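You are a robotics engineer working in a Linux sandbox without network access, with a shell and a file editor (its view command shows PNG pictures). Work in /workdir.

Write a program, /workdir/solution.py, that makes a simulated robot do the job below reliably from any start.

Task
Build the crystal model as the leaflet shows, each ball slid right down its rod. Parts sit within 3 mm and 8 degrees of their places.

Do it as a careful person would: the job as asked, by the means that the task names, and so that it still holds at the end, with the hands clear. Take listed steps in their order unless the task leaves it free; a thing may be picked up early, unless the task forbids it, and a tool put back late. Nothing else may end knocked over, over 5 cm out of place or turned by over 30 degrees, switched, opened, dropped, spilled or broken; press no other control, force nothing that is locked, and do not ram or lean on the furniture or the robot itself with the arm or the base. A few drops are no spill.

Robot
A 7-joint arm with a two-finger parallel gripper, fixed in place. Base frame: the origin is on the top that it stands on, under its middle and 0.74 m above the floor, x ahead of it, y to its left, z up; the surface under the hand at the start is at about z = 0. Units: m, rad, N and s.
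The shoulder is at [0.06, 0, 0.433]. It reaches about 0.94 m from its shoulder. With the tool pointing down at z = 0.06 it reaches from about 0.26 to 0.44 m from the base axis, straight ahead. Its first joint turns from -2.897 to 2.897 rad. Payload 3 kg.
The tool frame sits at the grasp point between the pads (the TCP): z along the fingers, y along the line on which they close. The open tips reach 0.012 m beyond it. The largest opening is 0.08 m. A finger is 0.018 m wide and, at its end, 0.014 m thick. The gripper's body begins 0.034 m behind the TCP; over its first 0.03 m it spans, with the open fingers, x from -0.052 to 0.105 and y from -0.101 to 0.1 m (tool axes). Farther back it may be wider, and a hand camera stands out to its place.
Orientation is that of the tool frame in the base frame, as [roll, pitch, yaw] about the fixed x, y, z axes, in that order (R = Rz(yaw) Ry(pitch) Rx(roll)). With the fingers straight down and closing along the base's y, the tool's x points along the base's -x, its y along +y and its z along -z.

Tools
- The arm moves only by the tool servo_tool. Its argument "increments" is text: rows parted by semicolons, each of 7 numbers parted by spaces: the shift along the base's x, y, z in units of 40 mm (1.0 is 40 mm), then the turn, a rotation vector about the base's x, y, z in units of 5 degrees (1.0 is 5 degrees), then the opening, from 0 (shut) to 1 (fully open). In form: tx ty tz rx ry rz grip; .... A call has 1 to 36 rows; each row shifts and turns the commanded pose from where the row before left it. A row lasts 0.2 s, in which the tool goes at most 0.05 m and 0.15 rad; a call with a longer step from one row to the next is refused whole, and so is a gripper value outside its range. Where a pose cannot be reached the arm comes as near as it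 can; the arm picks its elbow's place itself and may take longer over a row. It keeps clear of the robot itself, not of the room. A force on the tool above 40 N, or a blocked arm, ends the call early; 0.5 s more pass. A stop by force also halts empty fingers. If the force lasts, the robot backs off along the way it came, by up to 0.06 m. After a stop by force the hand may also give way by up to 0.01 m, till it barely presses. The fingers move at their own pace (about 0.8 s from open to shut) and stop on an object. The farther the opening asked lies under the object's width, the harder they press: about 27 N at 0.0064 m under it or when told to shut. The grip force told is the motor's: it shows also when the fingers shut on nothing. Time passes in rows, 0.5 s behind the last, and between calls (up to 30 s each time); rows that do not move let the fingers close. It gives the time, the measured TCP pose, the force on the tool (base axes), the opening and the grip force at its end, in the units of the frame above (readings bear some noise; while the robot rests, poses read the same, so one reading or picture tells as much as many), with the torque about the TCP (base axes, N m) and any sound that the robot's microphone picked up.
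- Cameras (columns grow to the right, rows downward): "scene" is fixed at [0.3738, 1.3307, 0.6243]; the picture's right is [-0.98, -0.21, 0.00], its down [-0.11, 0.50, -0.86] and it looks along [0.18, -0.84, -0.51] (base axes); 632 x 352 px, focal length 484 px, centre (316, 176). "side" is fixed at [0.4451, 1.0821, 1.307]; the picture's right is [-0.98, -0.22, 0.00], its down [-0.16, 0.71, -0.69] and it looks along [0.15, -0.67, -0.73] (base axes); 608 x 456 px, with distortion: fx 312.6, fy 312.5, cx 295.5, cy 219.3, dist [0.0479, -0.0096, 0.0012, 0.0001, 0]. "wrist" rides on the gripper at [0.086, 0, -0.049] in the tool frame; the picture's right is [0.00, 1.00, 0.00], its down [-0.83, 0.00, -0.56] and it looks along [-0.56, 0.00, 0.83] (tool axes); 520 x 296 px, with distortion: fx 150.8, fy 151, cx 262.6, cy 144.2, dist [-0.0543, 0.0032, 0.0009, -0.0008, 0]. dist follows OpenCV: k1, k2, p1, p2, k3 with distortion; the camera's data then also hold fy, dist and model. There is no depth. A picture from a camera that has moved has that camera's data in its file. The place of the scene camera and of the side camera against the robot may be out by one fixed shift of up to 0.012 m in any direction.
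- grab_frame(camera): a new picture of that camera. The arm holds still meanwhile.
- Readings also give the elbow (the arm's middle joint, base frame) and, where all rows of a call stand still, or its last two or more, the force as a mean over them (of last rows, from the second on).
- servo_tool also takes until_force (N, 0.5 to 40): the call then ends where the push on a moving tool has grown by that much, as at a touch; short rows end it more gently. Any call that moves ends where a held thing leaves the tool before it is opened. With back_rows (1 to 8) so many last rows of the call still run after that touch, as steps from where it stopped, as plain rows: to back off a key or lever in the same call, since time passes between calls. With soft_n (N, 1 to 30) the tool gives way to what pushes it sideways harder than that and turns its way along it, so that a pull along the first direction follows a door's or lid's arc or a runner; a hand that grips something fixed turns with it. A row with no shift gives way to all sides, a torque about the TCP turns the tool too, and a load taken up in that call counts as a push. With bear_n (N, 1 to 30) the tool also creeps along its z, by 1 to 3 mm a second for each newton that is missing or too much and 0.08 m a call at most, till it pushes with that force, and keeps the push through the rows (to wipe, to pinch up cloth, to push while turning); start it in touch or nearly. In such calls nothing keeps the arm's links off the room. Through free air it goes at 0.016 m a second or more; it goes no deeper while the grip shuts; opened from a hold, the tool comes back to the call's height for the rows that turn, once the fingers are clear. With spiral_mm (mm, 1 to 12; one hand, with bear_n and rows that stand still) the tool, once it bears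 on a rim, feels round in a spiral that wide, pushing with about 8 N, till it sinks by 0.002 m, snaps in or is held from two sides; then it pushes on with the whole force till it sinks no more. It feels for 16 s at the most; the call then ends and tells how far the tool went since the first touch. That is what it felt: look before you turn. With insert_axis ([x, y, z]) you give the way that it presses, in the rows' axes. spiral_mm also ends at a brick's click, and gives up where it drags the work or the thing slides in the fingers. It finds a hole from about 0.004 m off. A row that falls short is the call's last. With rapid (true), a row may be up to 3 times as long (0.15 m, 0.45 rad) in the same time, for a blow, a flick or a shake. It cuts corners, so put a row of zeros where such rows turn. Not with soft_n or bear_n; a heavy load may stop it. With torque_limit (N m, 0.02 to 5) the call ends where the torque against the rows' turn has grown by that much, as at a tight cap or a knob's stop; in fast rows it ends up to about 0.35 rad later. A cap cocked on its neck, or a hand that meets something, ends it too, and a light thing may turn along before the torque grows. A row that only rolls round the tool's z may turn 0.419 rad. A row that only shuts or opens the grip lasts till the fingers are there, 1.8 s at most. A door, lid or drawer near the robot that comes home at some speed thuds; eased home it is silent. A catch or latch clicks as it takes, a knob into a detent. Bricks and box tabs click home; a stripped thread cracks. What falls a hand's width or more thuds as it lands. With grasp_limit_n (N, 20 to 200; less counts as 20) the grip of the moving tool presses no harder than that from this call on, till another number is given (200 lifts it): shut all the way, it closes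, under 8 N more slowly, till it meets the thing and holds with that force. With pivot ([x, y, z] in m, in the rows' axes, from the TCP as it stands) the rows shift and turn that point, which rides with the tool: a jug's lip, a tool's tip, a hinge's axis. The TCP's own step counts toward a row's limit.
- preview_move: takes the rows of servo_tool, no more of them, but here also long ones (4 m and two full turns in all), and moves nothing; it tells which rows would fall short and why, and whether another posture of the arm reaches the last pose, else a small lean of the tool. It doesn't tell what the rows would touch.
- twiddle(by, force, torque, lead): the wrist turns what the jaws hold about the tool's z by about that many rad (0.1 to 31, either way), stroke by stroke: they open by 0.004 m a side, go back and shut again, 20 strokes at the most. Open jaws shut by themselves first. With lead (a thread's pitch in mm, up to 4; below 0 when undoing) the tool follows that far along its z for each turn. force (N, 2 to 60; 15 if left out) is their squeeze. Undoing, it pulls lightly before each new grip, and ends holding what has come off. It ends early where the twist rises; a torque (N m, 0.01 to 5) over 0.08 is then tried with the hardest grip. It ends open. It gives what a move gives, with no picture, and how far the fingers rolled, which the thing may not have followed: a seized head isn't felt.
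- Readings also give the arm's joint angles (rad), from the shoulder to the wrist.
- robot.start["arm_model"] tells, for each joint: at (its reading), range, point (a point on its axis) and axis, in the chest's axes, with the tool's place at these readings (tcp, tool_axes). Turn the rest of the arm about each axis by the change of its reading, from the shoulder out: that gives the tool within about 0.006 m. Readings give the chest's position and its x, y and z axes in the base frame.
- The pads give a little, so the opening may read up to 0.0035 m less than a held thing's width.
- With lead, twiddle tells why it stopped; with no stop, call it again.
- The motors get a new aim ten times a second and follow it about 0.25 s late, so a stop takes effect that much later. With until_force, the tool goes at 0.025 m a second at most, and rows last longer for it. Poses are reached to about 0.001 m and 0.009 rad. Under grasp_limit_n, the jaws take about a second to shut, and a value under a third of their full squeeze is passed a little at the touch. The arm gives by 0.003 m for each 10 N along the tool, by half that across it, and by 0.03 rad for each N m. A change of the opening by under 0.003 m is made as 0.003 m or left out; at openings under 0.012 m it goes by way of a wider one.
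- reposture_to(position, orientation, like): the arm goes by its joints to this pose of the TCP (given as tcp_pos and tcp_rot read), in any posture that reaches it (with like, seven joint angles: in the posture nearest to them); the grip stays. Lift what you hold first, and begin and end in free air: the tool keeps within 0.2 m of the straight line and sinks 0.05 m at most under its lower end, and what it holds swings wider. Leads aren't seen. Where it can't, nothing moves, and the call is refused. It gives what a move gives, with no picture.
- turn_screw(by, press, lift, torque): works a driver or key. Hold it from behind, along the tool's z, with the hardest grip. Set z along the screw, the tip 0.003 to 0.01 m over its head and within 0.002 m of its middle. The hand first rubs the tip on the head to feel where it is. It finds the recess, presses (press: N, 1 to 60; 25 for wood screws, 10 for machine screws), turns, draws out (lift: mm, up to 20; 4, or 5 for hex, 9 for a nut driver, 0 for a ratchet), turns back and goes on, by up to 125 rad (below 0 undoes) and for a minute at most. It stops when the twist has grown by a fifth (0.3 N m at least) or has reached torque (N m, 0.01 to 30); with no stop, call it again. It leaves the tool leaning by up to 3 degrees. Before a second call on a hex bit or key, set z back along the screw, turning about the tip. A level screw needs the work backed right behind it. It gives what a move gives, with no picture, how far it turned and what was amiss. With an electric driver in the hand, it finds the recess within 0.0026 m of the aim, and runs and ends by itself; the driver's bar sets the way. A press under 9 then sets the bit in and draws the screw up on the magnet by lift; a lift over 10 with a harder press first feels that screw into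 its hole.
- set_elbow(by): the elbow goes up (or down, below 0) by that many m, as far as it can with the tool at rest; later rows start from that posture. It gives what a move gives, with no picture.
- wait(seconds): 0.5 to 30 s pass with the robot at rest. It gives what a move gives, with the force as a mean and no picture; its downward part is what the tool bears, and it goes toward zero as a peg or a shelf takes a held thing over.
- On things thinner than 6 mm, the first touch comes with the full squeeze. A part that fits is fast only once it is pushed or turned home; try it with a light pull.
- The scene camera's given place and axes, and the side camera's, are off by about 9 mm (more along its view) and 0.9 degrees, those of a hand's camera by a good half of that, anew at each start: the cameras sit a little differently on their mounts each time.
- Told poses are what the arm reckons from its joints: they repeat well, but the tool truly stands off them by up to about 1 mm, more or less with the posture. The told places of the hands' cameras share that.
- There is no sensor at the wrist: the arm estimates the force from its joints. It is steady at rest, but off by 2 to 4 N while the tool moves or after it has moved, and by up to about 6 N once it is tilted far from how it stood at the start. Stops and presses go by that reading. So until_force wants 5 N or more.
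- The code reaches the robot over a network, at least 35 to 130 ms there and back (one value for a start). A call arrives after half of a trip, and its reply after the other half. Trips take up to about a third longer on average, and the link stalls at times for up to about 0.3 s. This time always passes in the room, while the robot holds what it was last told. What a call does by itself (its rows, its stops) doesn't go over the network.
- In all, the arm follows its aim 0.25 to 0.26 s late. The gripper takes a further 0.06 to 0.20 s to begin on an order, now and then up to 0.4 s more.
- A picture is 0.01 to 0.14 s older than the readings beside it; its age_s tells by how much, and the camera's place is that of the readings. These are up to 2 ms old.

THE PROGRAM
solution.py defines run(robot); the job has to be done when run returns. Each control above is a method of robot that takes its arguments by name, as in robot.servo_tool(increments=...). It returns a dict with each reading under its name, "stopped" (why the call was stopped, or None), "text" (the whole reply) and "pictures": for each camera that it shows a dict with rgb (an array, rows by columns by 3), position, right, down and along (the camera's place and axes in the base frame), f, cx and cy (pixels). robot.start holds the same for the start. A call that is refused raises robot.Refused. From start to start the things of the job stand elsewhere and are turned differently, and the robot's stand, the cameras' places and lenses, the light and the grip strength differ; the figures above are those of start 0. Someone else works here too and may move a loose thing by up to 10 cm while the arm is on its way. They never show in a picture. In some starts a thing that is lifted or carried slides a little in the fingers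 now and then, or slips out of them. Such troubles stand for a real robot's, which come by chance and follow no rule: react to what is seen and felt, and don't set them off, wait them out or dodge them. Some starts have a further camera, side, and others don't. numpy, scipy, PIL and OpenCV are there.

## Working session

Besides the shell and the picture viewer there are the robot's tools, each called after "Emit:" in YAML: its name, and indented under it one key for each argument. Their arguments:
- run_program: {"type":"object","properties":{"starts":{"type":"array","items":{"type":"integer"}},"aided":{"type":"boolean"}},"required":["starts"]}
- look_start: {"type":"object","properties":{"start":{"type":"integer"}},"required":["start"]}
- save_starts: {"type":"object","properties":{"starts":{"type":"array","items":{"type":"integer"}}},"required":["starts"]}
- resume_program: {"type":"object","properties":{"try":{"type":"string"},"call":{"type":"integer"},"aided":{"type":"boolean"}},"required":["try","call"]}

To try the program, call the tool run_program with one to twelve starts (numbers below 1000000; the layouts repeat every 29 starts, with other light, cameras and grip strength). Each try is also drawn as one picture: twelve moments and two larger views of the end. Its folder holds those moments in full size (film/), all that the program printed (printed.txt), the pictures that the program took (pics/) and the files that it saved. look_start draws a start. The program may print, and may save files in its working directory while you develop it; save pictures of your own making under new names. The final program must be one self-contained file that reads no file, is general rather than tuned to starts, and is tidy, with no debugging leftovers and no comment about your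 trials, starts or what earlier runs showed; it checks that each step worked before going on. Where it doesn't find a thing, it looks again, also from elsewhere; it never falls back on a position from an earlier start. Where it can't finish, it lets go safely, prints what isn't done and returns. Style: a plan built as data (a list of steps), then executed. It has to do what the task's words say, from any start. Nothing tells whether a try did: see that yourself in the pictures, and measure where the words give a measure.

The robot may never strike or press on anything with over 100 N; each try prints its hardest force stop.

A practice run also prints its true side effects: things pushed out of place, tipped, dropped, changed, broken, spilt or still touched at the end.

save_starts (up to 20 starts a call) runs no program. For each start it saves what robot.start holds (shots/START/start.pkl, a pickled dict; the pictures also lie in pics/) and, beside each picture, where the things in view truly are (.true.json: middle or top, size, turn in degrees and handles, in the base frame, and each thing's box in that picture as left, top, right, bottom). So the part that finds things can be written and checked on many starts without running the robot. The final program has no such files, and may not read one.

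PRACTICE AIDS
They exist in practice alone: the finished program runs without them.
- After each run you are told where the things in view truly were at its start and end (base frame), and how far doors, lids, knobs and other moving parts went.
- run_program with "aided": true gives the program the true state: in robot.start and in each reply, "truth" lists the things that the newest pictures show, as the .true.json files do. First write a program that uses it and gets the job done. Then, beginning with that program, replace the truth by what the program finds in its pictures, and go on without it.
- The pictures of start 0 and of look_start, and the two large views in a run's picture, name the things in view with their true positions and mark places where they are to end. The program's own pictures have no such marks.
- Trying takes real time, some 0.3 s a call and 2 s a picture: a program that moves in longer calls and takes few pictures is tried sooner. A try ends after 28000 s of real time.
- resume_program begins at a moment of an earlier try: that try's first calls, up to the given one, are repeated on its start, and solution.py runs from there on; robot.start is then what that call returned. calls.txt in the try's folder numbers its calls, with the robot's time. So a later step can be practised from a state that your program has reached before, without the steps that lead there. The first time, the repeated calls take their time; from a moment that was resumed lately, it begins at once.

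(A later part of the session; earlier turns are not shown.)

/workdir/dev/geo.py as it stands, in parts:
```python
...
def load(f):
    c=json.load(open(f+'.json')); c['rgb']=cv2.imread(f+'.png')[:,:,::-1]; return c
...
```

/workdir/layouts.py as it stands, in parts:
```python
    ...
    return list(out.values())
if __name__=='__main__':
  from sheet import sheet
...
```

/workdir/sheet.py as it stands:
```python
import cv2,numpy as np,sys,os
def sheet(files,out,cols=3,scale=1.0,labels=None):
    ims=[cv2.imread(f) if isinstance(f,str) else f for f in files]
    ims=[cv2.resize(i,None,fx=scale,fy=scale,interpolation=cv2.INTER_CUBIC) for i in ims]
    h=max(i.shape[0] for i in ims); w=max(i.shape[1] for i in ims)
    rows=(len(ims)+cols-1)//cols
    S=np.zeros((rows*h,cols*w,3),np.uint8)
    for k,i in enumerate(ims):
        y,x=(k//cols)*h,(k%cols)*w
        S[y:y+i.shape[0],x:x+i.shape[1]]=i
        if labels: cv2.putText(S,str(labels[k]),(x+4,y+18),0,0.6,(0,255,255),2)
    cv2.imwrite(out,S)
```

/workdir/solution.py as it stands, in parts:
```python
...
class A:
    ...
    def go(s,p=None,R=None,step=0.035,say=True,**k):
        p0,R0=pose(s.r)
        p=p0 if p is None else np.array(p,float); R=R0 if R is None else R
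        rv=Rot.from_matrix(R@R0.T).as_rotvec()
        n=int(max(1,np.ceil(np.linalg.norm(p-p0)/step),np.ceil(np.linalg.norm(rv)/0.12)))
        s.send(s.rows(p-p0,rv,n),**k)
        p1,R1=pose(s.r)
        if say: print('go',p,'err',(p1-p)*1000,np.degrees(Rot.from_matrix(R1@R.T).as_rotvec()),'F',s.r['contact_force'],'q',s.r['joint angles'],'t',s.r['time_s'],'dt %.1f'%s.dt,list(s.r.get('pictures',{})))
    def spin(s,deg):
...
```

View /workdir/pics/a.png

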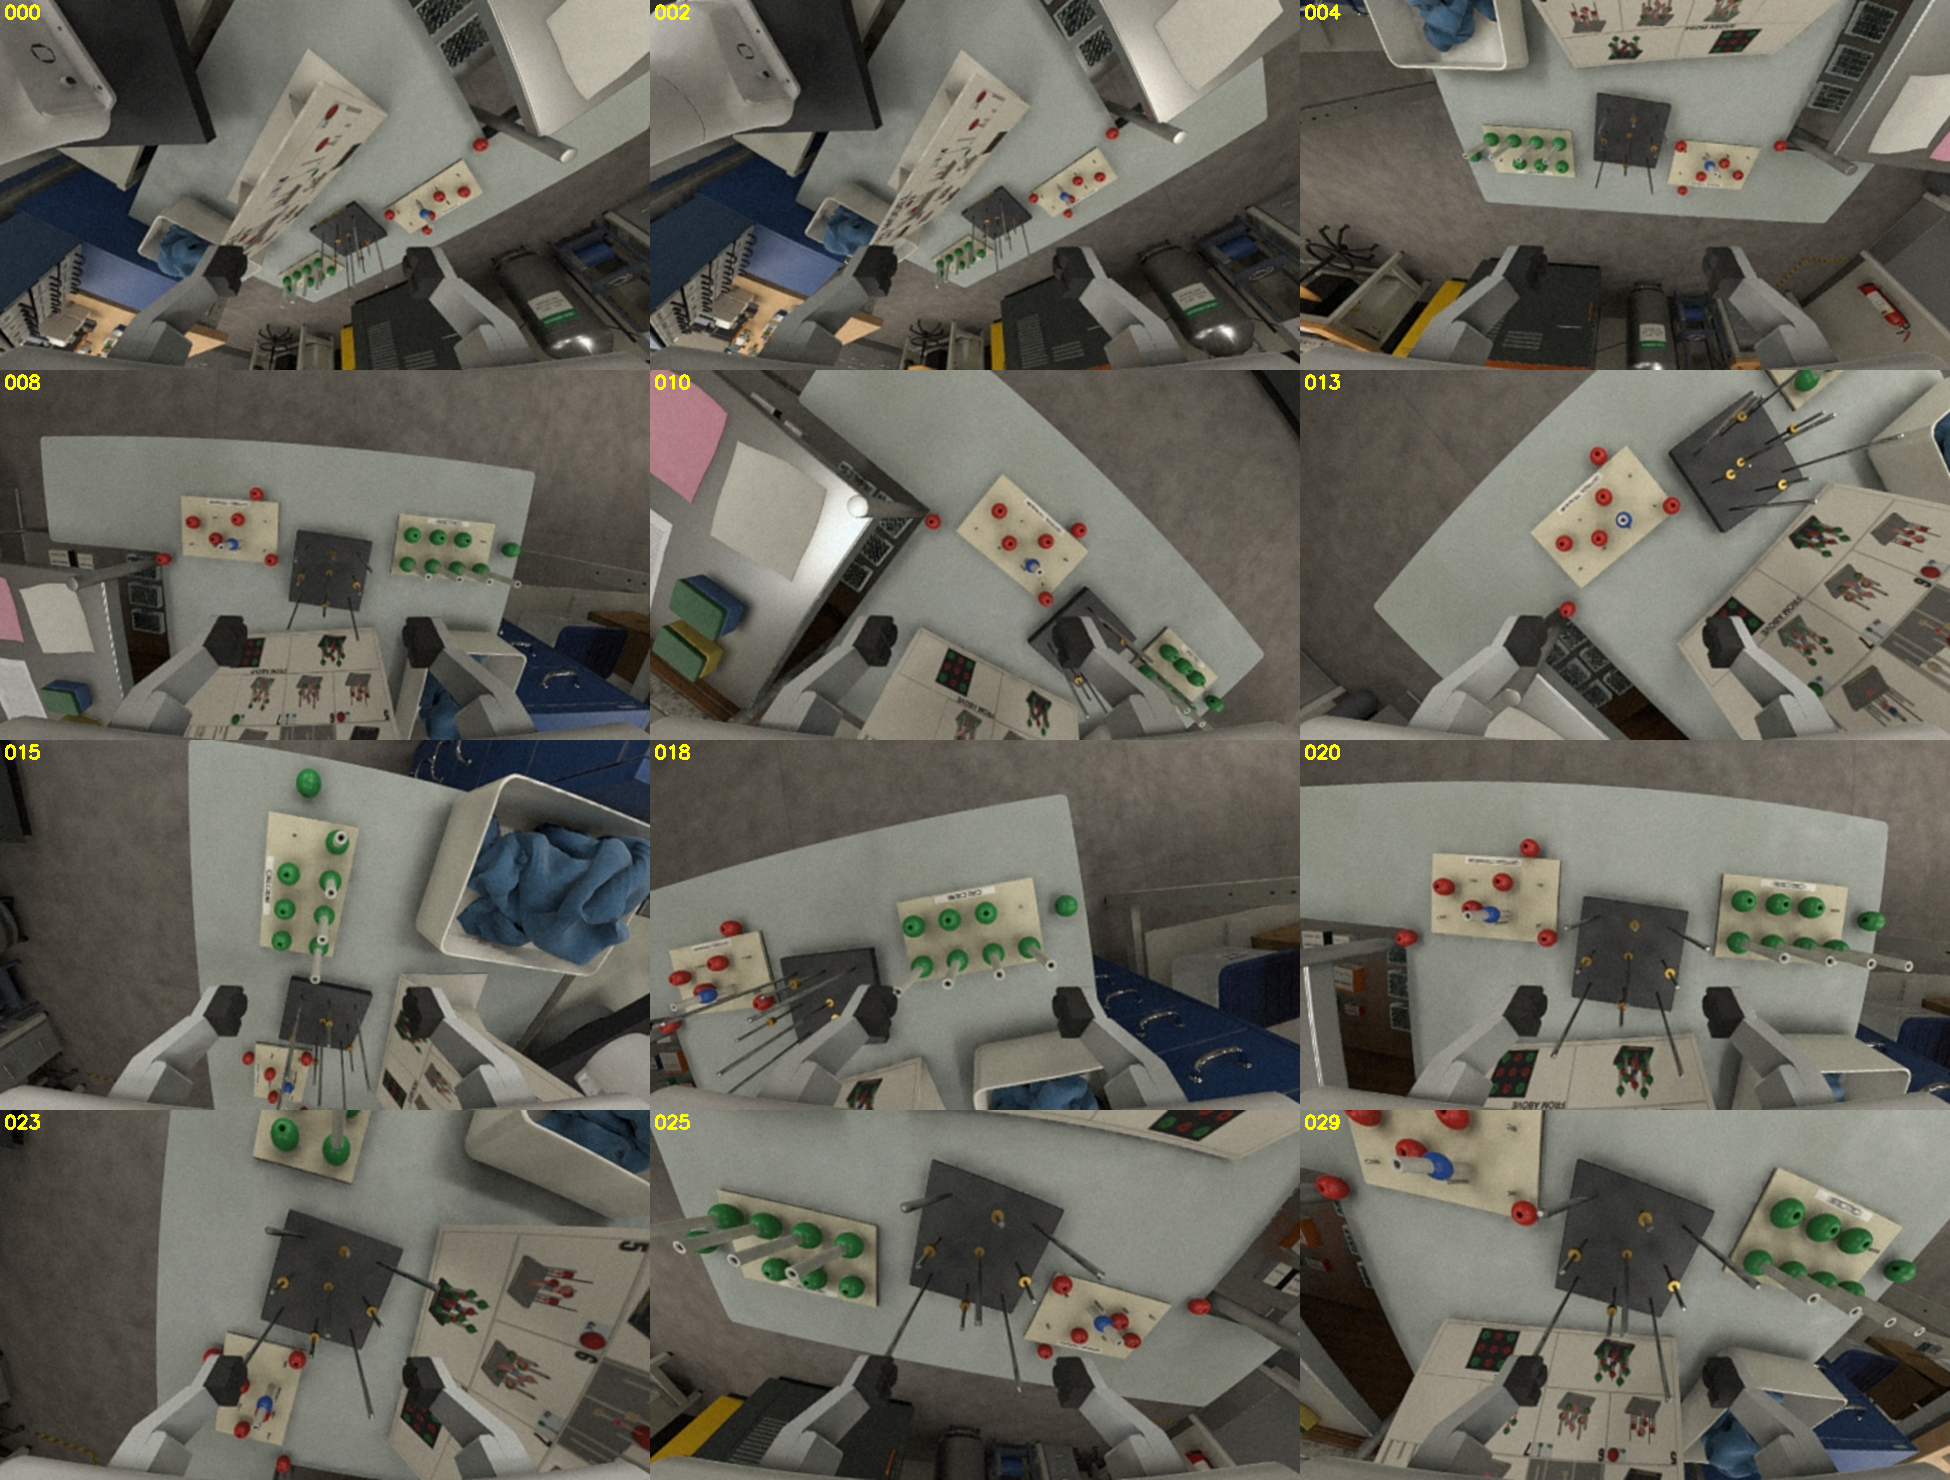

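View /workdir/pics/b.png

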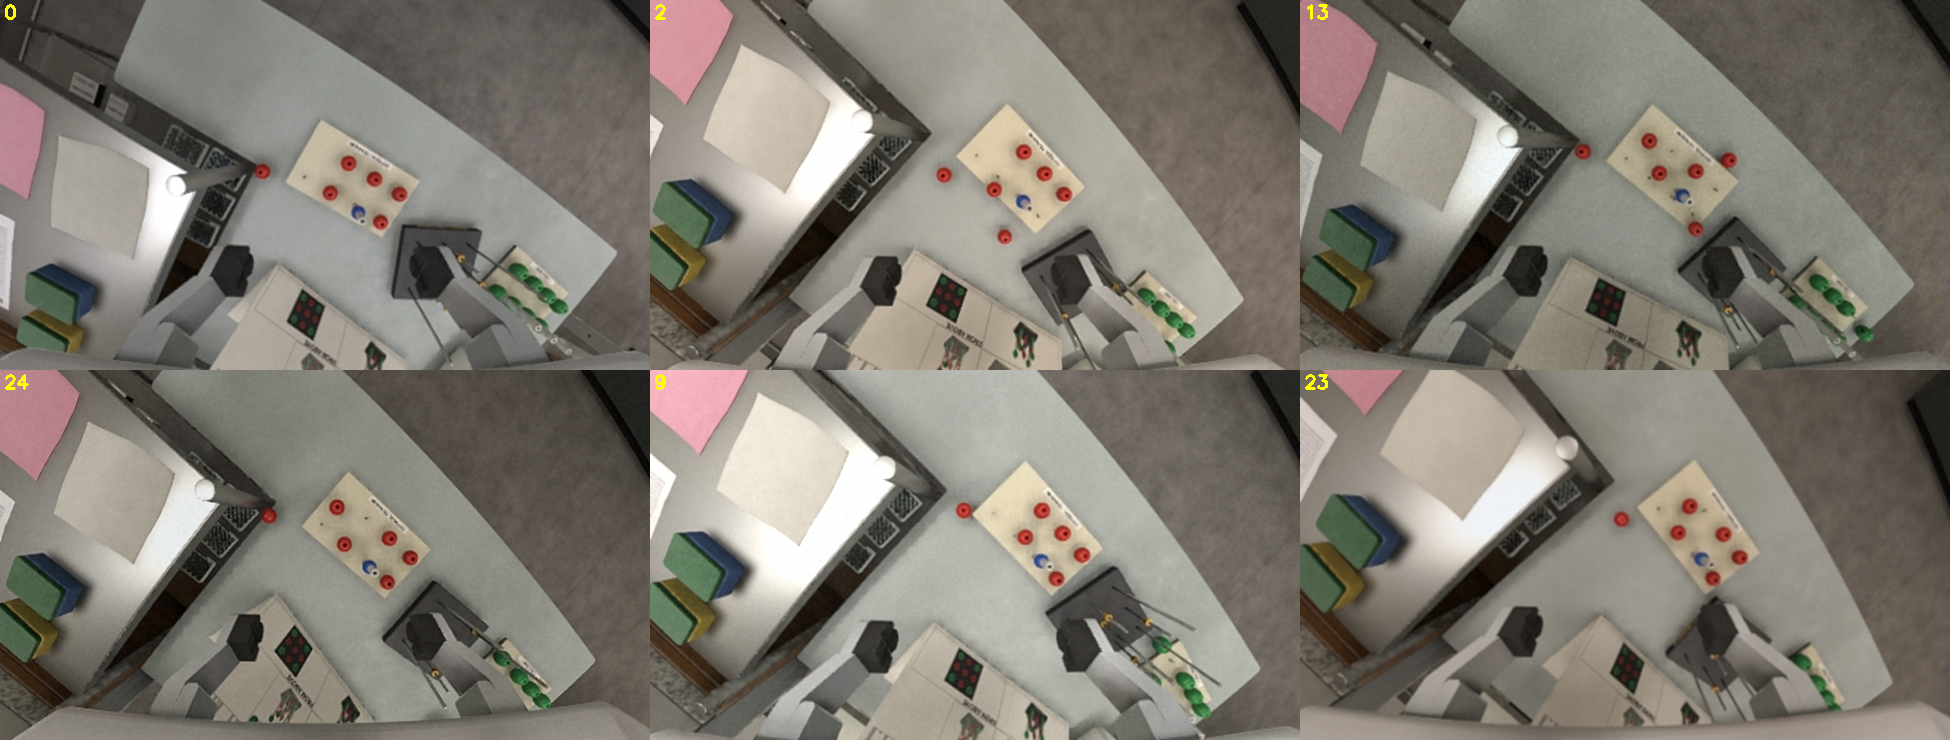

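```bash
cd /workdir; mkdir -p src; cat > src/a_head.py <<'E'
"""Builds the perovskite crystal model of the leaflet with the wrist camera as the only eye."""
from dataclasses import dataclass, field

import cv2
import numpy as np
from scipy import ndimage
from scipy.optimize import least_squares
from scipy.spatial.transform import Rotation

UP = np.array([0.0, 0.0, 1.0])
RADIUS = {"red": 0.015, "green": 0.018, "blue": 0.013}
REST_HEIGHT = {"red": 0.019, "green": 0.023, "blue": 0.047}


def unit(v):
    return v / np.linalg.norm(v, axis=-1, keepdims=True)


def across(d):
    """Two unit vectors square to d and to each other."""
    a = unit(np.cross(d, np.where(np.abs(d[..., :1]) < 0.8, [1.0, 0.0, 0.0], [0.0, 1.0, 0.0])))
    return a, np.cross(d, a)


def heading(angle):
    angle = np.asarray(angle, float)
    return np.stack([np.cos(angle), np.sin(angle), np.zeros_like(angle)], -1)


def turn(vector):
    return Rotation.from_rotvec(vector).as_matrix()

E
cat > src/b_view.py <<'E'

# ---------------------------------------------------------------- pictures

class View:
    """A wrist picture. `mount` is the shared correction (shift, turn) of the camera's told place."""

    def __init__(self, picture, mount):
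        self.rgb = cv2.GaussianBlur(np.asarray(picture["rgb"], np.float32), (0, 0), 0.5)
        self.told_place = np.asarray(picture["position"], float)
        axes = np.column_stack([picture["right"], picture["down"], picture["along"]])
        self.told_axes = Rotation.from_matrix(axes).as_matrix()
        self.mount = mount
        self.lens = np.array([[picture["f"], 0, picture["cx"]],
                              [0, picture.get("fy", picture["f"]), picture["cy"]], [0, 0, 1.0]])
        self.dist = np.asarray(picture.get("dist", np.zeros(5)), float)
        self.f = float(picture["f"])
        self.masks = {}

    @property
    def place(self):
        return self.told_place + self.told_axes @ self.mount[:3]

    @property
    def axes(self):
        return self.told_axes @ turn(self.mount[3:])

    def project(self, points):
        """Pixels of points in the base frame; far off the picture for those it can't see."""
        c = (np.asarray(points) - self.place) @ self.axes
        depth = np.maximum(c[..., 2], 1e-6)
        x, y = c[..., 0] / depth, c[..., 1] / depth
        r2 = np.minimum(x * x + y * y, 7.0)
        k1, k2, p1, p2, k3 = self.dist
        gain = 1 + r2 * (k1 + r2 * (k2 + r2 * k3))
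        u = x * gain + 2 * p1 * x * y + p2 * (r2 + 2 * x * x)
        v = y * gain + 2 * p2 * x * y + p1 * (r2 + 2 * y * y)
        uv = np.stack([u, v], -1) * np.diag(self.lens)[:2] + self.lens[:2, 2] - 0.5
        return np.where((r2 < 7.0)[..., None], uv, -99.0)

    def rays(self, uv):
        flat = cv2.undistortPointsIter(np.asarray(uv, float).reshape(-1, 1, 2) + 0.5, self.lens, self.dist,
                                       None, None, (cv2.TERM_CRITERIA_COUNT, 20, 0)).reshape(-1, 2)
        return unit(np.column_stack([flat, np.ones(len(flat))])) @ self.axes.T

    def inside(self, uv, margin=1.0):
        rows, columns = self.rgb.shape[:2]
        return ((uv >= margin) & (uv <= np.array([columns, rows]) - 1 - margin)).all(-1)

    def sample(self, image, uv):
        where = [uv[..., 1].ravel(), uv[..., 0].ravel()]
        if image.ndim == 2:
            return ndimage.map_coordinates(image, where, order=1, mode="nearest").reshape(uv.shape[:-1])
        return np.stack([self.sample(image[..., k], uv) for k in range(image.shape[2])], -1)

    def mask(self, colour):
        if colour not in self.masks:
            self.masks[colour] = is_colour(self.rgb, colour).astype(np.float32)
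        return self.masks[colour]


def is_colour(rgb, colour):
    r, g, b = rgb[..., 0], rgb[..., 1], rgb[..., 2]
    if colour == "red":
        return (r > 1.8 * g + 6) & (r > 1.8 * b + 6)
    if colour == "green":
        return (g > 1.35 * r + 5) & (g > 1.2 * b + 4)
    if colour == "blue":
        return (b > 1.7 * r + 6) & (b > 1.3 * g + 4)
    return (r > 1.7 * b + 12) & (g > 1.35 * b + 6) & (r > 1.1 * g) & (r < 1.75 * g)


@dataclass
class Sighting:
    """The outline of a ball in one view: a cone with its axis in the camera's frame."""
    view: View
    axis: np.ndarray
    angle: float
    support: float

    @property
    def ray(self):
        return self.view.axes @ self.axis

    def at_height(self, z):
        return self.view.place + self.ray * (z - self.view.place[2]) / self.ray[2]

    def by_size(self, radius):
        return self.view.place + self.ray * radius / np.sin(self.angle)


def rim_points(view, ray, angle, colour, reach):
    """Rays on the ball's rim, searched within `reach` pixels of the given cone."""
    a, b = across(ray)
    around = np.linspace(0, 2 * np.pi, 64, endpoint=False)[:, None]
    outward = np.cos(around) * a + np.sin(around) * b
    steps = np.arange(-reach - 2.5, reach + 2.51, 0.25)
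    angles = angle + steps / view.f
    rays = np.cos(angles)[None, :, None] * ray + np.sin(angles)[None, :, None] * outward[:, None]
    uv = view.project(view.place + rays)
    profiles = view.sample(view.rgb, uv)
    coloured = is_colour(profiles, colour)
    found = []
    for k in np.flatnonzero(view.inside(uv).all(1)):
        ends = np.flatnonzero(coloured[k, :-1] & ~coloured[k, 1:])
        ends = ends[(ends >= 7) & (ends < len(steps) - 10)]
        if not len(ends):
            continue
        end = ends[np.argmin(np.abs(steps[ends]))]
        inner, outer = profiles[k, end - 7:end - 3].mean(0), profiles[k, end + 7:end + 11].mean(0)
        step = outer - inner
        if step @ step < 25 ** 2 or not is_colour(inner, colour) or is_colour(outer, colour):
            continue
        share = np.clip((profiles[k, end - 5:end + 9] - inner) @ step / (step @ step), 0, 1)
        edge = angle + (steps[end + 8] + 0.125 - 0.25 * share.sum()) / view.f
        found.append(np.cos(edge) * ray + np.sin(edge) * outward[k])
    return np.array(found)


def fit_cone(rays, angle, pixel):
    """The cone of about that angle on which most of the rays lie."""
    picks = np.random.default_rng(0).integers(len(rays), size=(200, 3))
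    picks = rays[picks[(np.diff(np.sort(picks), axis=1) > 1).all(1)]]
    axes = np.cross(picks[:, 1] - picks[:, 0], picks[:, 2] - picks[:, 0])
    axes = unit(axes * np.sign((axes * picks[:, 0]).sum(1))[:, None])
    angles = np.arccos(np.clip((axes * picks[:, 0]).sum(1), -1, 1))
    misses = (np.arccos(np.clip(axes @ rays.T, -1, 1)) - angles[:, None]) / pixel
    score = np.exp(-(misses / 0.4) ** 2).sum(1) * (np.abs(angles / angle - 1) < 0.25)
    if not len(score) or score.max() < 8:
        return None
    miss = misses[np.argmax(score)]
    for _ in range(4):
        weight = np.exp(-(miss / 0.6) ** 2)
        plane = np.linalg.lstsq(rays * weight[:, None], weight, rcond=None)[0]
        axis, angle = unit(plane), np.arccos(min(1.0, 1 / np.linalg.norm(plane)))
        miss = (np.arccos(np.clip(rays @ axis, -1, 1)) - angle) / pixel
    return axis, angle, (np.abs(miss) < 0.55).sum() / 64


def sight(view, centre, colour, reach=3.0):
    """Measures the ball that is expected at `centre`, or gives None."""
    distance = np.linalg.norm(centre - view.place)
    if distance < 2 * RADIUS[colour] or not view.inside(view.project(centre)):
        return None
    ray, angle = unit(centre - view.place), np.arcsin(RADIUS[colour] / distance)
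    for span in (reach, 1.5):
        rim = rim_points(view, ray, angle, colour, span)
        cone = fit_cone(rim, angle, 1 / view.f) if len(rim) >= 16 else None
        if cone is None:
            return None
        ray, angle, support = cone
    return Sighting(view, ray @ view.axes, angle, support) if support > 0.33 else None


def find_balls(view, colour, height=None):
    """All balls of a colour that lie at about the height of the bench."""
    height, radius = REST_HEIGHT[colour] if height is None else height, RADIUS[colour]
    mask = view.mask(colour)
    rows, columns = np.nonzero(cv2.morphologyEx(mask, cv2.MORPH_CLOSE, np.ones((5, 5))))
    keep = (rows + columns) % 2 == 0
    if not keep.any():
        return []
    rays = view.rays(np.column_stack([columns[keep], rows[keep]]))
    rays = rays[rays[:, 2] < -0.3]
    centres = view.place + rays * ((height - view.place[2]) / rays[:, 2])[:, None]
    a, b = across(rays)
    around = np.linspace(0, 2 * np.pi, 16, endpoint=False)[None, :, None]
    ring = radius * (np.cos(around) * a[:, None] + np.sin(around) * b[:, None])
    cover = [view.sample(mask, view.project(centres[:, None] + size * ring)).mean(1) for size in (0.5, 0.8, 1.35)]
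    score = 0.3 * cover[0] + 0.7 * cover[1] - 0.8 * cover[2]
    found = []
    for _ in range(24):
        if not len(score) or score.max() < 0.4:
            break
        best = np.argmax(score)
        distance = np.linalg.norm(centres[best] - view.place)
        score[rays @ rays[best] > np.cos(0.9 * radius / distance)] = 0
        seen = sight(view, centres[best], colour, reach=max(2.5, 0.3 * view.f * radius / distance))
        if seen is None or any(seen.ray @ other.ray > np.cos(0.6 * seen.angle) for other in found):
            continue
        if abs(seen.angle - np.arcsin(radius / distance)) * view.f < 0.7 + 0.14 * seen.angle * view.f:
            found.append(seen)
    return found

E
cat > build.sh <<'E'
#!/bin/bash
cd /workdir; cat src/*.py > sol.py; cp sol.py solution.py; if [ -n "$1" ]; then cat $1 >> solution.py; fi
E
chmod +x build.sh; ./build.sh
cat > dev/t_ba.py <<'E'
import sys,pickle,time;sys.path.insert(0,'.')
from sol import *
np.set_printoptions(precision=2,suppress=True,linewidth=160)
def truthballs(L):
    out={}
    for l in L:
      for t in l['r']['truth']:
        if t['name'].endswith('ball'):
            c=np.array(t['centre']);col=[k for k in RADIUS if k in t['name']][0]
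            if 'long' in t['name']: c[2]-=0.0385
            out[tuple(t['centre'])]=(col,c)
    return list(out.values())
def ba(s,extra=False,verbose=True):
    L=pickle.load(open(f'runs/005_start{s}/log.pkl','rb'))
    mount=np.zeros(6);V=[View(l['r']['pictures']['wrist'],mount) for l in L]
    B=truthballs(L);obs=[];fp=0;t0=time.time()
    for vi,v in enumerate(V):
        for col in RADIUS:
            for g in find_balls(v,col):
                d=[np.linalg.norm(np.cross(c-v.place,g.ray)) if k==col else 9 for k,c in B]
                if min(d)<0.015: obs.append((int(np.argmin(d)),g,vi))
                else: fp+=1; verbose and print('  FP',vi,col,g.at_height(0.02),g.support)
    dt=time.time()-t0
    obs=[o for o in obs if o[1].support>0.6]
    X0=np.concatenate([np.zeros(6),np.zeros(3)]+[c for k,c in B]+[np.zeros(len(V)*6 if extra else 0)])
    nb=len(B);bi=np.array([o[0] for o in obs]);vi=np.array([o[2] for o in obs])
    TP=np.array([o[1].view.told_place for o in obs]);TA=np.array([o[1].view.told_axes for o in obs]);AX=np.array([o[1].axis for o in obs]);AN=np.array([o[1].angle for o in obs])
    ci=np.array([list(RADIUS).index(B[b][0]) for b in bi]);RR=np.array(list(RADIUS.values()))[ci]
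    a,b=across(AX)
    def res(X,full=False):
        C=X[9:9+3*nb].reshape(-1,3)
        d=C[bi]-TP
        if extra:
            E=X[9+3*nb:].reshape(-1,6); d=d-E[vi,:3]; d=d-np.cross(E[vi,3:],d)
        c=(np.einsum('nij,ni->nj',TA,d)-X[:3])@turn(X[3:6]);n=np.linalg.norm(c,axis=1);c/=n[:,None]
        r=np.column_stack([(c*a).sum(1),(c*b).sum(1),np.arcsin(RR/n)-AN])*150.8;r[:,2]+=X[6:9][ci]
        if full: return r
        return np.concatenate([r.ravel()/0.15]+([(E/[4e-4,4e-4,4e-4,1e-3,1e-3,1e-3]).ravel()] if extra else [])+[(X[9:9+3*nb]-X0[9:9+3*nb])/0.05])
    S=least_squares(res,X0,loss='soft_l1',x_scale='jac');X=S.x;r=res(X,True)
    C=X[9:9+3*nb].reshape(-1,3);e=(C-np.array([c for k,c in B]))*1000
    mount[:]=X[:6]
    if verbose:
        print(s,'n',len(obs),'fp',fp,'t %.1f'%dt,'mount mm',X[:3]*1000,'deg',np.degrees(X[3:6]),'bias',X[6:9],'rms',r.std(0),'err mean',e.mean(0),'sd',e.std(0))
        if extra: print('   E sd',X[9+3*nb:].reshape(-1,6).std(0)*1000)
    return L,V,C,B
if __name__=='__main__':
  for s in (0,2,13,24,9,23): ba(s); ba(s,True)
E
python3 dev/t_ba.py
```

```text
  FP 0 blue [0.79 1.48 0.02] 0.46875
  FP 0 blue [ 0.77 -0.24  0.02] 0.703125
  FP 0 blue [ 0.7  -0.31  0.02] 0.546875
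  FP 0 blue [ 0.76 -0.25  0.02] 0.484375
  FP 0 blue [ 0.68 -0.32  0.02] 0.5
  FP 0 blue [ 0.72 -0.3   0.02] 0.46875
  FP 0 blue [ 0.67 -0.34  0.02] 0.4375
  FP 0 blue [ 0.55 -0.27  0.02] 0.5
  FP 0 blue [ 0.4  -0.19  0.02] 0.359375
  FP 0 blue [ 0.75 -0.28  0.02] 0.5
  FP 0 blue [0.85 1.63 0.02] 0.4375
  FP 0 blue [ 0.74 -0.29  0.02] 0.53125
  FP 1 blue [ 0.72 -0.21  0.02] 0.453125
  FP 2 blue [ 0.81 -0.11  0.02] 0.453125
  FP 5 blue [1.03 1.15 0.02] 0.375
  FP 6 blue [0.82 0.02 0.02] 0.484375
  FP 6 blue [ 0.78 -0.02  0.02] 0.359375
  FP 6 blue [ 0.67 -0.31  0.02] 0.359375
  FP 7 blue [ 0.74 -0.28  0.02] 0.40625
  FP 7 blue [ 0.78 -0.26  0.02] 0.34375
  FP 7 blue [ 0.79 -0.06  0.02] 0.640625
  FP 10 blue [ 0.81 -0.08  0.02] 0.359375
  FP 10 blue [ 0.85 -0.2   0.02] 0.421875
0 n 117 fp 23 t 1.8 mount mm [-1.59 -0.91  6.72] deg [-0.22 -0.21 -0.46] bias [-0.23 -0.25 -0.19] rms [0.13 0.13 0.1 ] err mean [ 2.28 -0.73 -0.47] sd [0.41 0.78 0.35]
  FP 0 blue [0.79 1.48 0.02] 0.46875
  FP 0 blue [ 0.77 -0.24  0.02] 0.703125
  FP 0 blue [ 0.7  -0.31  0.02] 0.546875
  FP 0 blue [ 0.76 -0.25  0.02] 0.484375
  FP 0 blue [ 0.68 -0.32  0.02] 0.5
  FP 0 blue [ 0.72 -0.3   0.02] 0.46875
  FP 0 blue [ 0.67 -0.34  0.02] 0.4375
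  FP 0 blue [ 0.55 -0.27  0.02] 0.5
  FP 0 blue [ 0.4  -0.19  0.02] 0.359375
  FP 0 blue [ 0.75 -0.28  0.02] 0.5
  FP 0 blue [0.85 1.63 0.02] 0.4375
  FP 0 blue [ 0.74 -0.29  0.02] 0.53125
  FP 1 blue [ 0.72 -0.21  0.02] 0.453125
  FP 2 blue [ 0.81 -0.11  0.02] 0.453125
  FP 5 blue [1.03 1.15 0.02] 0.375
  FP 6 blue [0.82 0.02 0.02] 0.484375
  FP 6 blue [ 0.78 -0.02  0.02] 0.359375
  FP 6 blue [ 0.67 -0.31  0.02] 0.359375
  FP 7 blue [ 0.74 -0.28  0.02] 0.40625
  FP 7 blue [ 0.78 -0.26  0.02] 0.34375
  FP 7 blue [ 0.79 -0.06  0.02] 0.640625
  FP 10 blue [ 0.81 -0.08  0.02] 0.359375
  FP 10 blue [ 0.85 -0.2   0.02] 0.421875
0 n 117 fp 23 t 1.6 mount mm [-1.44 -0.16  6.4 ] deg [-0.14 -0.23 -0.45] bias [-0.24 -0.26 -0.2 ] rms [0.09 0.09 0.1 ] err mean [ 2.24 -0.88  0.31] sd [0.25 0.56 0.4 ]
   E sd [0.14 0.1  0.24 0.46 0.55 0.42]
  FP 0 green [0.36 0.81 0.02] 0.34375
  FP 0 blue [1.61 0.63 0.02] 0.5625
  FP 0 blue [1.61 0.65 0.02] 0.4375
  FP 0 blue [1.61 0.64 0.02] 0.484375
  FP 1 blue [1.7  0.51 0.02] 0.375
  FP 2 blue [ 0.33 -0.84  0.02] 0.578125
  FP 2 blue [ 0.5  -0.41  0.02] 0.625
  FP 2 blue [ 0.35 -0.53  0.02] 0.34375
  FP 4 red [ 0.23 -0.09  0.02] 0.859375
  FP 6 blue [ 0.52 -0.46  0.02] 0.390625
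  FP 6 blue [ 0.59 -0.39  0.02] 0.40625
  FP 6 blue [ 0.39 -0.59  0.02] 0.34375
  FP 6 blue [ 0.46 -0.51  0.02] 0.359375
  FP 7 red [0.55 0.64 0.02] 0.421875
  FP 7 blue [ 0.46 -0.54  0.02] 0.359375
  FP 7 blue [ 0.44 -0.59  0.02] 0.375
  FP 8 red [0.19 0.1  0.02] 1.0
  FP 8 red [-0.13  0.29  0.02] 0.765625
  FP 10 red [ 0.01 -0.01  0.02] 1.0
2 n 125 fp 19 t 1.7 mount mm [-0.05 -6.88  3.23] deg [ 0.21  0.51 -0.33] bias [-0.19 -0.21 -0.16] rms [0.24 0.2  0.13] err mean [ 0.37  0.35 -1.08] sd [0.35 0.74 0.72]
  FP 0 green [0.36 0.81 0.02] 0.34375
  FP 0 blue [1.61 0.63 0.02] 0.5625
  FP 0 blue [1.61 0.65 0.02] 0.4375
  FP 0 blue [1.61 0.64 0.02] 0.484375
  FP 1 blue [1.7  0.51 0.02] 0.375
  FP 2 blue [ 0.33 -0.84  0.02] 0.578125
  FP 2 blue [ 0.5  -0.41  0.02] 0.625
  FP 2 blue [ 0.35 -0.53  0.02] 0.34375
  FP 4 red [ 0.23 -0.09  0.02] 0.859375
  FP 6 blue [ 0.52 -0.46  0.02] 0.390625
  FP 6 blue [ 0.59 -0.39  0.02] 0.40625
  FP 6 blue [ 0.39 -0.59  0.02] 0.34375
  FP 6 blue [ 0.46 -0.51  0.02] 0.359375
  FP 7 red [0.55 0.64 0.02] 0.421875
  FP 7 blue [ 0.46 -0.54  0.02] 0.359375
  FP 7 blue [ 0.44 -0.59  0.02] 0.375
  FP 8 red [0.19 0.1  0.02] 1.0
  FP 8 red [-0.13  0.29  0.02] 0.765625
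  FP 10 red [ 0.01 -0.01  0.02] 1.0
2 n 125 fp 19 t 1.7 mount mm [-0.16 -5.58  2.59] deg [ 0.34  0.53 -0.34] bias [-0.2  -0.22 -0.18] rms [0.15 0.07 0.13] err mean [0.15 0.36 0.31] sd [0.22 0.34 0.75]
   E sd [0.18 0.17 0.31 1.02 0.81 0.58]
  FP 0 blue [ 0.72 -0.15  0.02] 0.734375
  FP 0 blue [ 0.63 -0.24  0.02] 0.46875
  FP 0 blue [ 0.65 -0.22  0.02] 0.546875
  FP 0 blue [ 0.61 -0.26  0.02] 0.453125
  FP 0 blue [ 0.71 -0.18  0.02] 0.515625
  FP 0 blue [ 0.62 -0.25  0.02] 0.453125
  FP 0 blue [ 0.33 -0.14  0.02] 0.40625
  FP 2 blue [0.71 0.05 0.02] 0.5
  FP 2 blue [ 0.81 -0.24  0.02] 0.359375
  FP 4 red [0.32 0.01 0.02] 0.734375
  FP 6 blue [0.76 0.11 0.02] 0.46875
  FP 8 red [0.13 0.11 0.02] 1.0
  FP 10 red [ 0.1  -0.06  0.02] 1.0
13 n 115 fp 13 t 1.6 mount mm [2.05 0.03 6.11] deg [-0.07 -0.39 -0.27] bias [-0.21 -0.23 -0.27] rms [0.13 0.12 0.11] err mean [ 0.41  0.2  -0.08] sd [0.4  0.37 0.48]
  FP 0 blue [ 0.72 -0.15  0.02] 0.734375
  FP 0 blue [ 0.63 -0.24  0.02] 0.46875
  FP 0 blue [ 0.65 -0.22  0.02] 0.546875
  FP 0 blue [ 0.61 -0.26  0.02] 0.453125
  FP 0 blue [ 0.71 -0.18  0.02] 0.515625
  FP 0 blue [ 0.62 -0.25  0.02] 0.453125
  FP 0 blue [ 0.33 -0.14  0.02] 0.40625
  FP 2 blue [0.71 0.05 0.02] 0.5
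  FP 2 blue [ 0.81 -0.24  0.02] 0.359375
  FP 4 red [0.32 0.01 0.02] 0.734375
  FP 6 blue [0.76 0.11 0.02] 0.46875
  FP 8 red [0.13 0.11 0.02] 1.0
  FP 10 red [ 0.1  -0.06  0.02] 1.0
13 n 115 fp 13 t 1.6 mount mm [2.63 0.18 5.61] deg [-0.08 -0.46 -0.27] bias [-0.21 -0.23 -0.28] rms [0.09 0.06 0.11] err mean [ 0.46 -0.04  0.66] sd [0.33 0.44 0.75]
   E sd [0.14 0.09 0.25 0.29 0.58 0.2 ]
  FP 0 blue [ 0.29 -0.39  0.02] 0.4375
  FP 0 blue [ 0.31 -0.39  0.02] 0.359375
  FP 1 red [0.34 0.59 0.02] 0.5
  FP 1 blue [1.67 0.5  0.02] 0.5
  FP 2 blue [ 0.44 -0.48  0.02] 0.390625
  FP 2 blue [ 0.36 -0.56  0.02] 0.515625
  FP 2 blue [ 0.4  -0.73  0.02] 0.46875
  FP 2 blue [ 0.5  -0.42  0.02] 0.40625
  FP 2 blue [ 0.55 -0.36  0.02] 0.453125
  FP 2 blue [ 0.41 -0.61  0.02] 0.359375
  FP 4 red [ 0.14 -0.    0.02] 0.78125
  FP 5 blue [ 0.6  -0.38  0.02] 0.359375
  FP 6 blue [ 0.51 -0.37  0.02] 0.53125
  FP 6 blue [ 0.44 -0.69  0.02] 0.390625
  FP 6 blue [ 0.47 -0.54  0.02] 0.421875
  FP 8 red [0.05 0.2  0.02] 1.0
24 n 120 fp 16 t 1.7 mount mm [-4.42 -1.5  -2.28] deg [ 0.08  0.29 -0.07] bias [-0.13 -0.16 -0.17] rms [0.11 0.16 0.08] err mean [-0.6   0.59 -0.12] sd [0.5  0.36 0.47]
  FP 0 blue [ 0.29 -0.39  0.02] 0.4375
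  FP 0 blue [ 0.31 -0.39  0.02] 0.359375
  FP 1 red [0.34 0.59 0.02] 0.5
  FP 1 blue [1.67 0.5  0.02] 0.5
  FP 2 blue [ 0.44 -0.48  0.02] 0.390625
  FP 2 blue [ 0.36 -0.56  0.02] 0.515625
  FP 2 blue [ 0.4  -0.73  0.02] 0.46875
  FP 2 blue [ 0.5  -0.42  0.02] 0.40625
  FP 2 blue [ 0.55 -0.36  0.02] 0.453125
  FP 2 blue [ 0.41 -0.61  0.02] 0.359375
  FP 4 red [ 0.14 -0.    0.02] 0.78125
  FP 5 blue [ 0.6  -0.38  0.02] 0.359375
  FP 6 blue [ 0.51 -0.37  0.02] 0.53125
  FP 6 blue [ 0.44 -0.69  0.02] 0.390625
  FP 6 blue [ 0.47 -0.54  0.02] 0.421875
  FP 8 red [0.05 0.2  0.02] 1.0
24 n 120 fp 16 t 1.7 mount mm [-4.3  -1.24 -2.41] deg [ 0.11  0.27 -0.07] bias [-0.13 -0.16 -0.19] rms [0.07 0.08 0.08] err mean [-0.65  0.59  0.19] sd [0.4  0.3  0.36]
   E sd [0.12 0.17 0.16 0.47 0.21 0.82]
  FP 0 blue [ 1.64 -0.62  0.02] 0.453125
  FP 2 blue [-0.36 -0.84  0.02] 0.484375
  FP 2 blue [ 0.05 -0.67  0.02] 0.359375
  FP 2 blue [ 0.13 -0.64  0.02] 0.40625
  FP 5 blue [ 0.19 -0.64  0.02] 0.375
  FP 6 blue [-0.09 -0.65  0.02] 0.390625
  FP 6 blue [-0.03 -0.67  0.02] 0.390625
  FP 6 blue [ 0.07 -0.67  0.02] 0.40625
  FP 6 blue [ 0.17 -0.67  0.02] 0.375
  FP 7 blue [ 0.18 -0.62  0.02] 0.546875
  FP 9 blue [ 1.28 -0.65  0.02] 0.421875
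  FP 10 blue [ 0.11 -0.63  0.02] 0.359375
9 n 111 fp 12 t 1.7 mount mm [ 1.33 -0.39  7.6 ] deg [ 0.   -0.22  0.66] bias [-0.27 -0.2  -0.24] rms [0.12 0.25 0.1 ] err mean [-1.41  0.49  1.81] sd [0.36 0.6  0.69]
  FP 0 blue [ 1.64 -0.62  0.02] 0.453125
  FP 2 blue [-0.36 -0.84  0.02] 0.484375
  FP 2 blue [ 0.05 -0.67  0.02] 0.359375
  FP 2 blue [ 0.13 -0.64  0.02] 0.40625
  FP 5 blue [ 0.19 -0.64  0.02] 0.375
  FP 6 blue [-0.09 -0.65  0.02] 0.390625
  FP 6 blue [-0.03 -0.67  0.02] 0.390625
  FP 6 blue [ 0.07 -0.67  0.02] 0.40625
  FP 6 blue [ 0.17 -0.67  0.02] 0.375
  FP 7 blue [ 0.18 -0.62  0.02] 0.546875
  FP 9 blue [ 1.28 -0.65  0.02] 0.421875
  FP 10 blue [ 0.11 -0.63  0.02] 0.359375
9 n 111 fp 12 t 1.5 mount mm [ 1.83 -0.43  7.87] deg [ 0.   -0.3   0.65] bias [-0.27 -0.2  -0.26] rms [0.04 0.1  0.1 ] err mean [-1.39  0.51  1.61] sd [0.32 0.5  0.41]
   E sd [0.17 0.25 0.27 0.71 0.68 0.64]
  FP 0 red [0.62 0.5  0.02] 1.0
  FP 0 red [0.35 0.13 0.02] 0.359375
  FP 0 blue [ 0.37 -0.41  0.02] 0.546875
  FP 2 blue [ 0.46 -0.58  0.02] 0.65625
  FP 4 green [ 0.71 -0.02  0.02] 0.625
  FP 5 blue [ 0.62 -0.32  0.02] 0.53125
  FP 6 blue [ 0.57 -0.46  0.02] 0.40625
  FP 6 blue [ 0.56 -0.3   0.02] 0.484375
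  FP 8 red [0.19 0.01 0.02] 1.0
  FP 8 red [-0.11  0.12  0.02] 0.40625
  FP 10 red [ 0.08 -0.09  0.02] 1.0
23 n 111 fp 11 t 1.3 mount mm [4.31 4.09 5.03] deg [-0.71  0.21  0.61] bias [-0.32 -0.33 -0.33] rms [0.1  0.16 0.12] err mean [ 0.29 -0.94  0.07] sd [0.24 0.37 0.48]
  FP 0 red [0.62 0.5  0.02] 1.0
  FP 0 red [0.35 0.13 0.02] 0.359375
  FP 0 blue [ 0.37 -0.41  0.02] 0.546875
  FP 2 blue [ 0.46 -0.58  0.02] 0.65625
  FP 4 green [ 0.71 -0.02  0.02] 0.625
  FP 5 blue [ 0.62 -0.32  0.02] 0.53125
  FP 6 blue [ 0.57 -0.46  0.02] 0.40625
  FP 6 blue [ 0.56 -0.3   0.02] 0.484375
  FP 8 red [0.19 0.01 0.02] 1.0
  FP 8 red [-0.11  0.12  0.02] 0.40625
  FP 10 red [ 0.08 -0.09  0.02] 1.0
23 n 111 fp 11 t 1.3 mount mm [4.56 4.5  5.09] deg [-0.65  0.19  0.59] bias [-0.32 -0.33 -0.35] rms [0.08 0.09 0.12] err mean [ 0.21 -0.99  0.22] sd [0.22 0.35 0.31]
   E sd [0.07 0.14 0.2  0.42 0.18 0.72]
```

```bash
cd /workdir; cat > dev/t_base0.py <<'E'
import sys;sys.path[:0]=['.','dev']
from t_ba import *
from sheet import sheet
ims=[]
for s in (24,23):
    L,V,C,B=ba(s,verbose=False)
    pickle.dump(V[0].mount,open(f'runs/005_start{s}/mount.pkl','wb'))
    t=[t for t in L[2]['r']['truth'] if 'base' in t['name']][0]
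    Rz=turn(UP*np.radians(t['yaw']));c=np.array(t['centre'])*[1,1,0]
    print(s,[np.round(np.linalg.norm(l['r']['pictures']['wrist']['position']-np.array(l['arm']['tcp_pos']))*1000,1) for l in L])
    for x,y,z in [(0,0,.02),(.055,0,.072),(-.055,0,.072),(0,.055,.072),(0,-.055,.072)]:
        P=c+Rz@[x,y,z];A=np.zeros((3,3));b=np.zeros(3)
        for v in V[7:]:
            n,lab,st,ce=cv2.connectedComponentsWithStats(v.mask('brass').astype(np.uint8))
            uv=v.project(P);ys,xs=np.nonzero(v.mask('brass'));k=np.hypot(xs-uv[0],ys-uv[1])<9
            if k.sum()<5: continue
            (u,w),r=cv2.minEnclosingCircle(np.column_stack([xs[k],ys[k]]).astype(np.float32))
            d=v.rays([[u,w]])[0];M=np.eye(3)-np.outer(d,d);A+=M;b+=M@v.place
        print(Rz.T@(np.linalg.solve(A,b)-c)*1000)
    for v,l in list(zip(V,L))[8:11:2]:
        uv=v.project(c+[0,0,0.09]);x0=int(np.clip(uv[0]-120,0,280));y0=int(np.clip(uv[1]-110,0,76))
        im=cv2.resize(l['r']['pictures']['wrist']['rgb'][y0:y0+220,x0:x0+240,::-1],None,fx=4,fy=4,interpolation=cv2.INTER_CUBIC)
        def dot(P,col): u=(v.project(c+Rz@P)-[x0,y0]+0.5)*4-0.5; cv2.circle(im,tuple(int(round(q)) for q in u),2,col,-1)
        for i in (-1,0,1):
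            for j in (-1,0,1):
                dot([i*.055,j*.055,0.016],(0,255,0));dot([i*.055,j*.055,0.176 if abs(i)==abs(j) else 0.12],(0,0,255))
                if i and j: dot([i*.085,j*.085,0.016],(255,0,0))
        ims.append(im)
sheet(ims,'pics/a.png',cols=2)
E
python3 dev/t_base0.py
```

```text
24 [np.float64(99.4), np.float64(99.6), np.float64(97.9), np.float64(98.2), np.float64(97.7), np.float64(99.1), np.float64(97.9), np.float64(98.0), np.float64(98.0), np.float64(99.7), np.float64(98.0)]
[-0.63 -0.51 22.52]
[54.37 -0.46 74.89]
[-55.93  -1.11  75.16]
[-1.52 54.76 72.67]
[ -0.39 -55.76  74.56]
23 [np.float64(98.4), np.float64(99.0), np.float64(98.0), np.float64(99.0), np.float64(99.0), np.float64(99.5), np.float64(98.9), np.float64(98.6), np.float64(99.5), np.float64(98.6), np.float64(98.4)]
[ 0.18  0.76 20.89]
[55.25  1.65 75.96]
[-55.9    0.3   73.75]
[-0.81 55.9  74.92]
[  0.12 -54.29  75.12]
```

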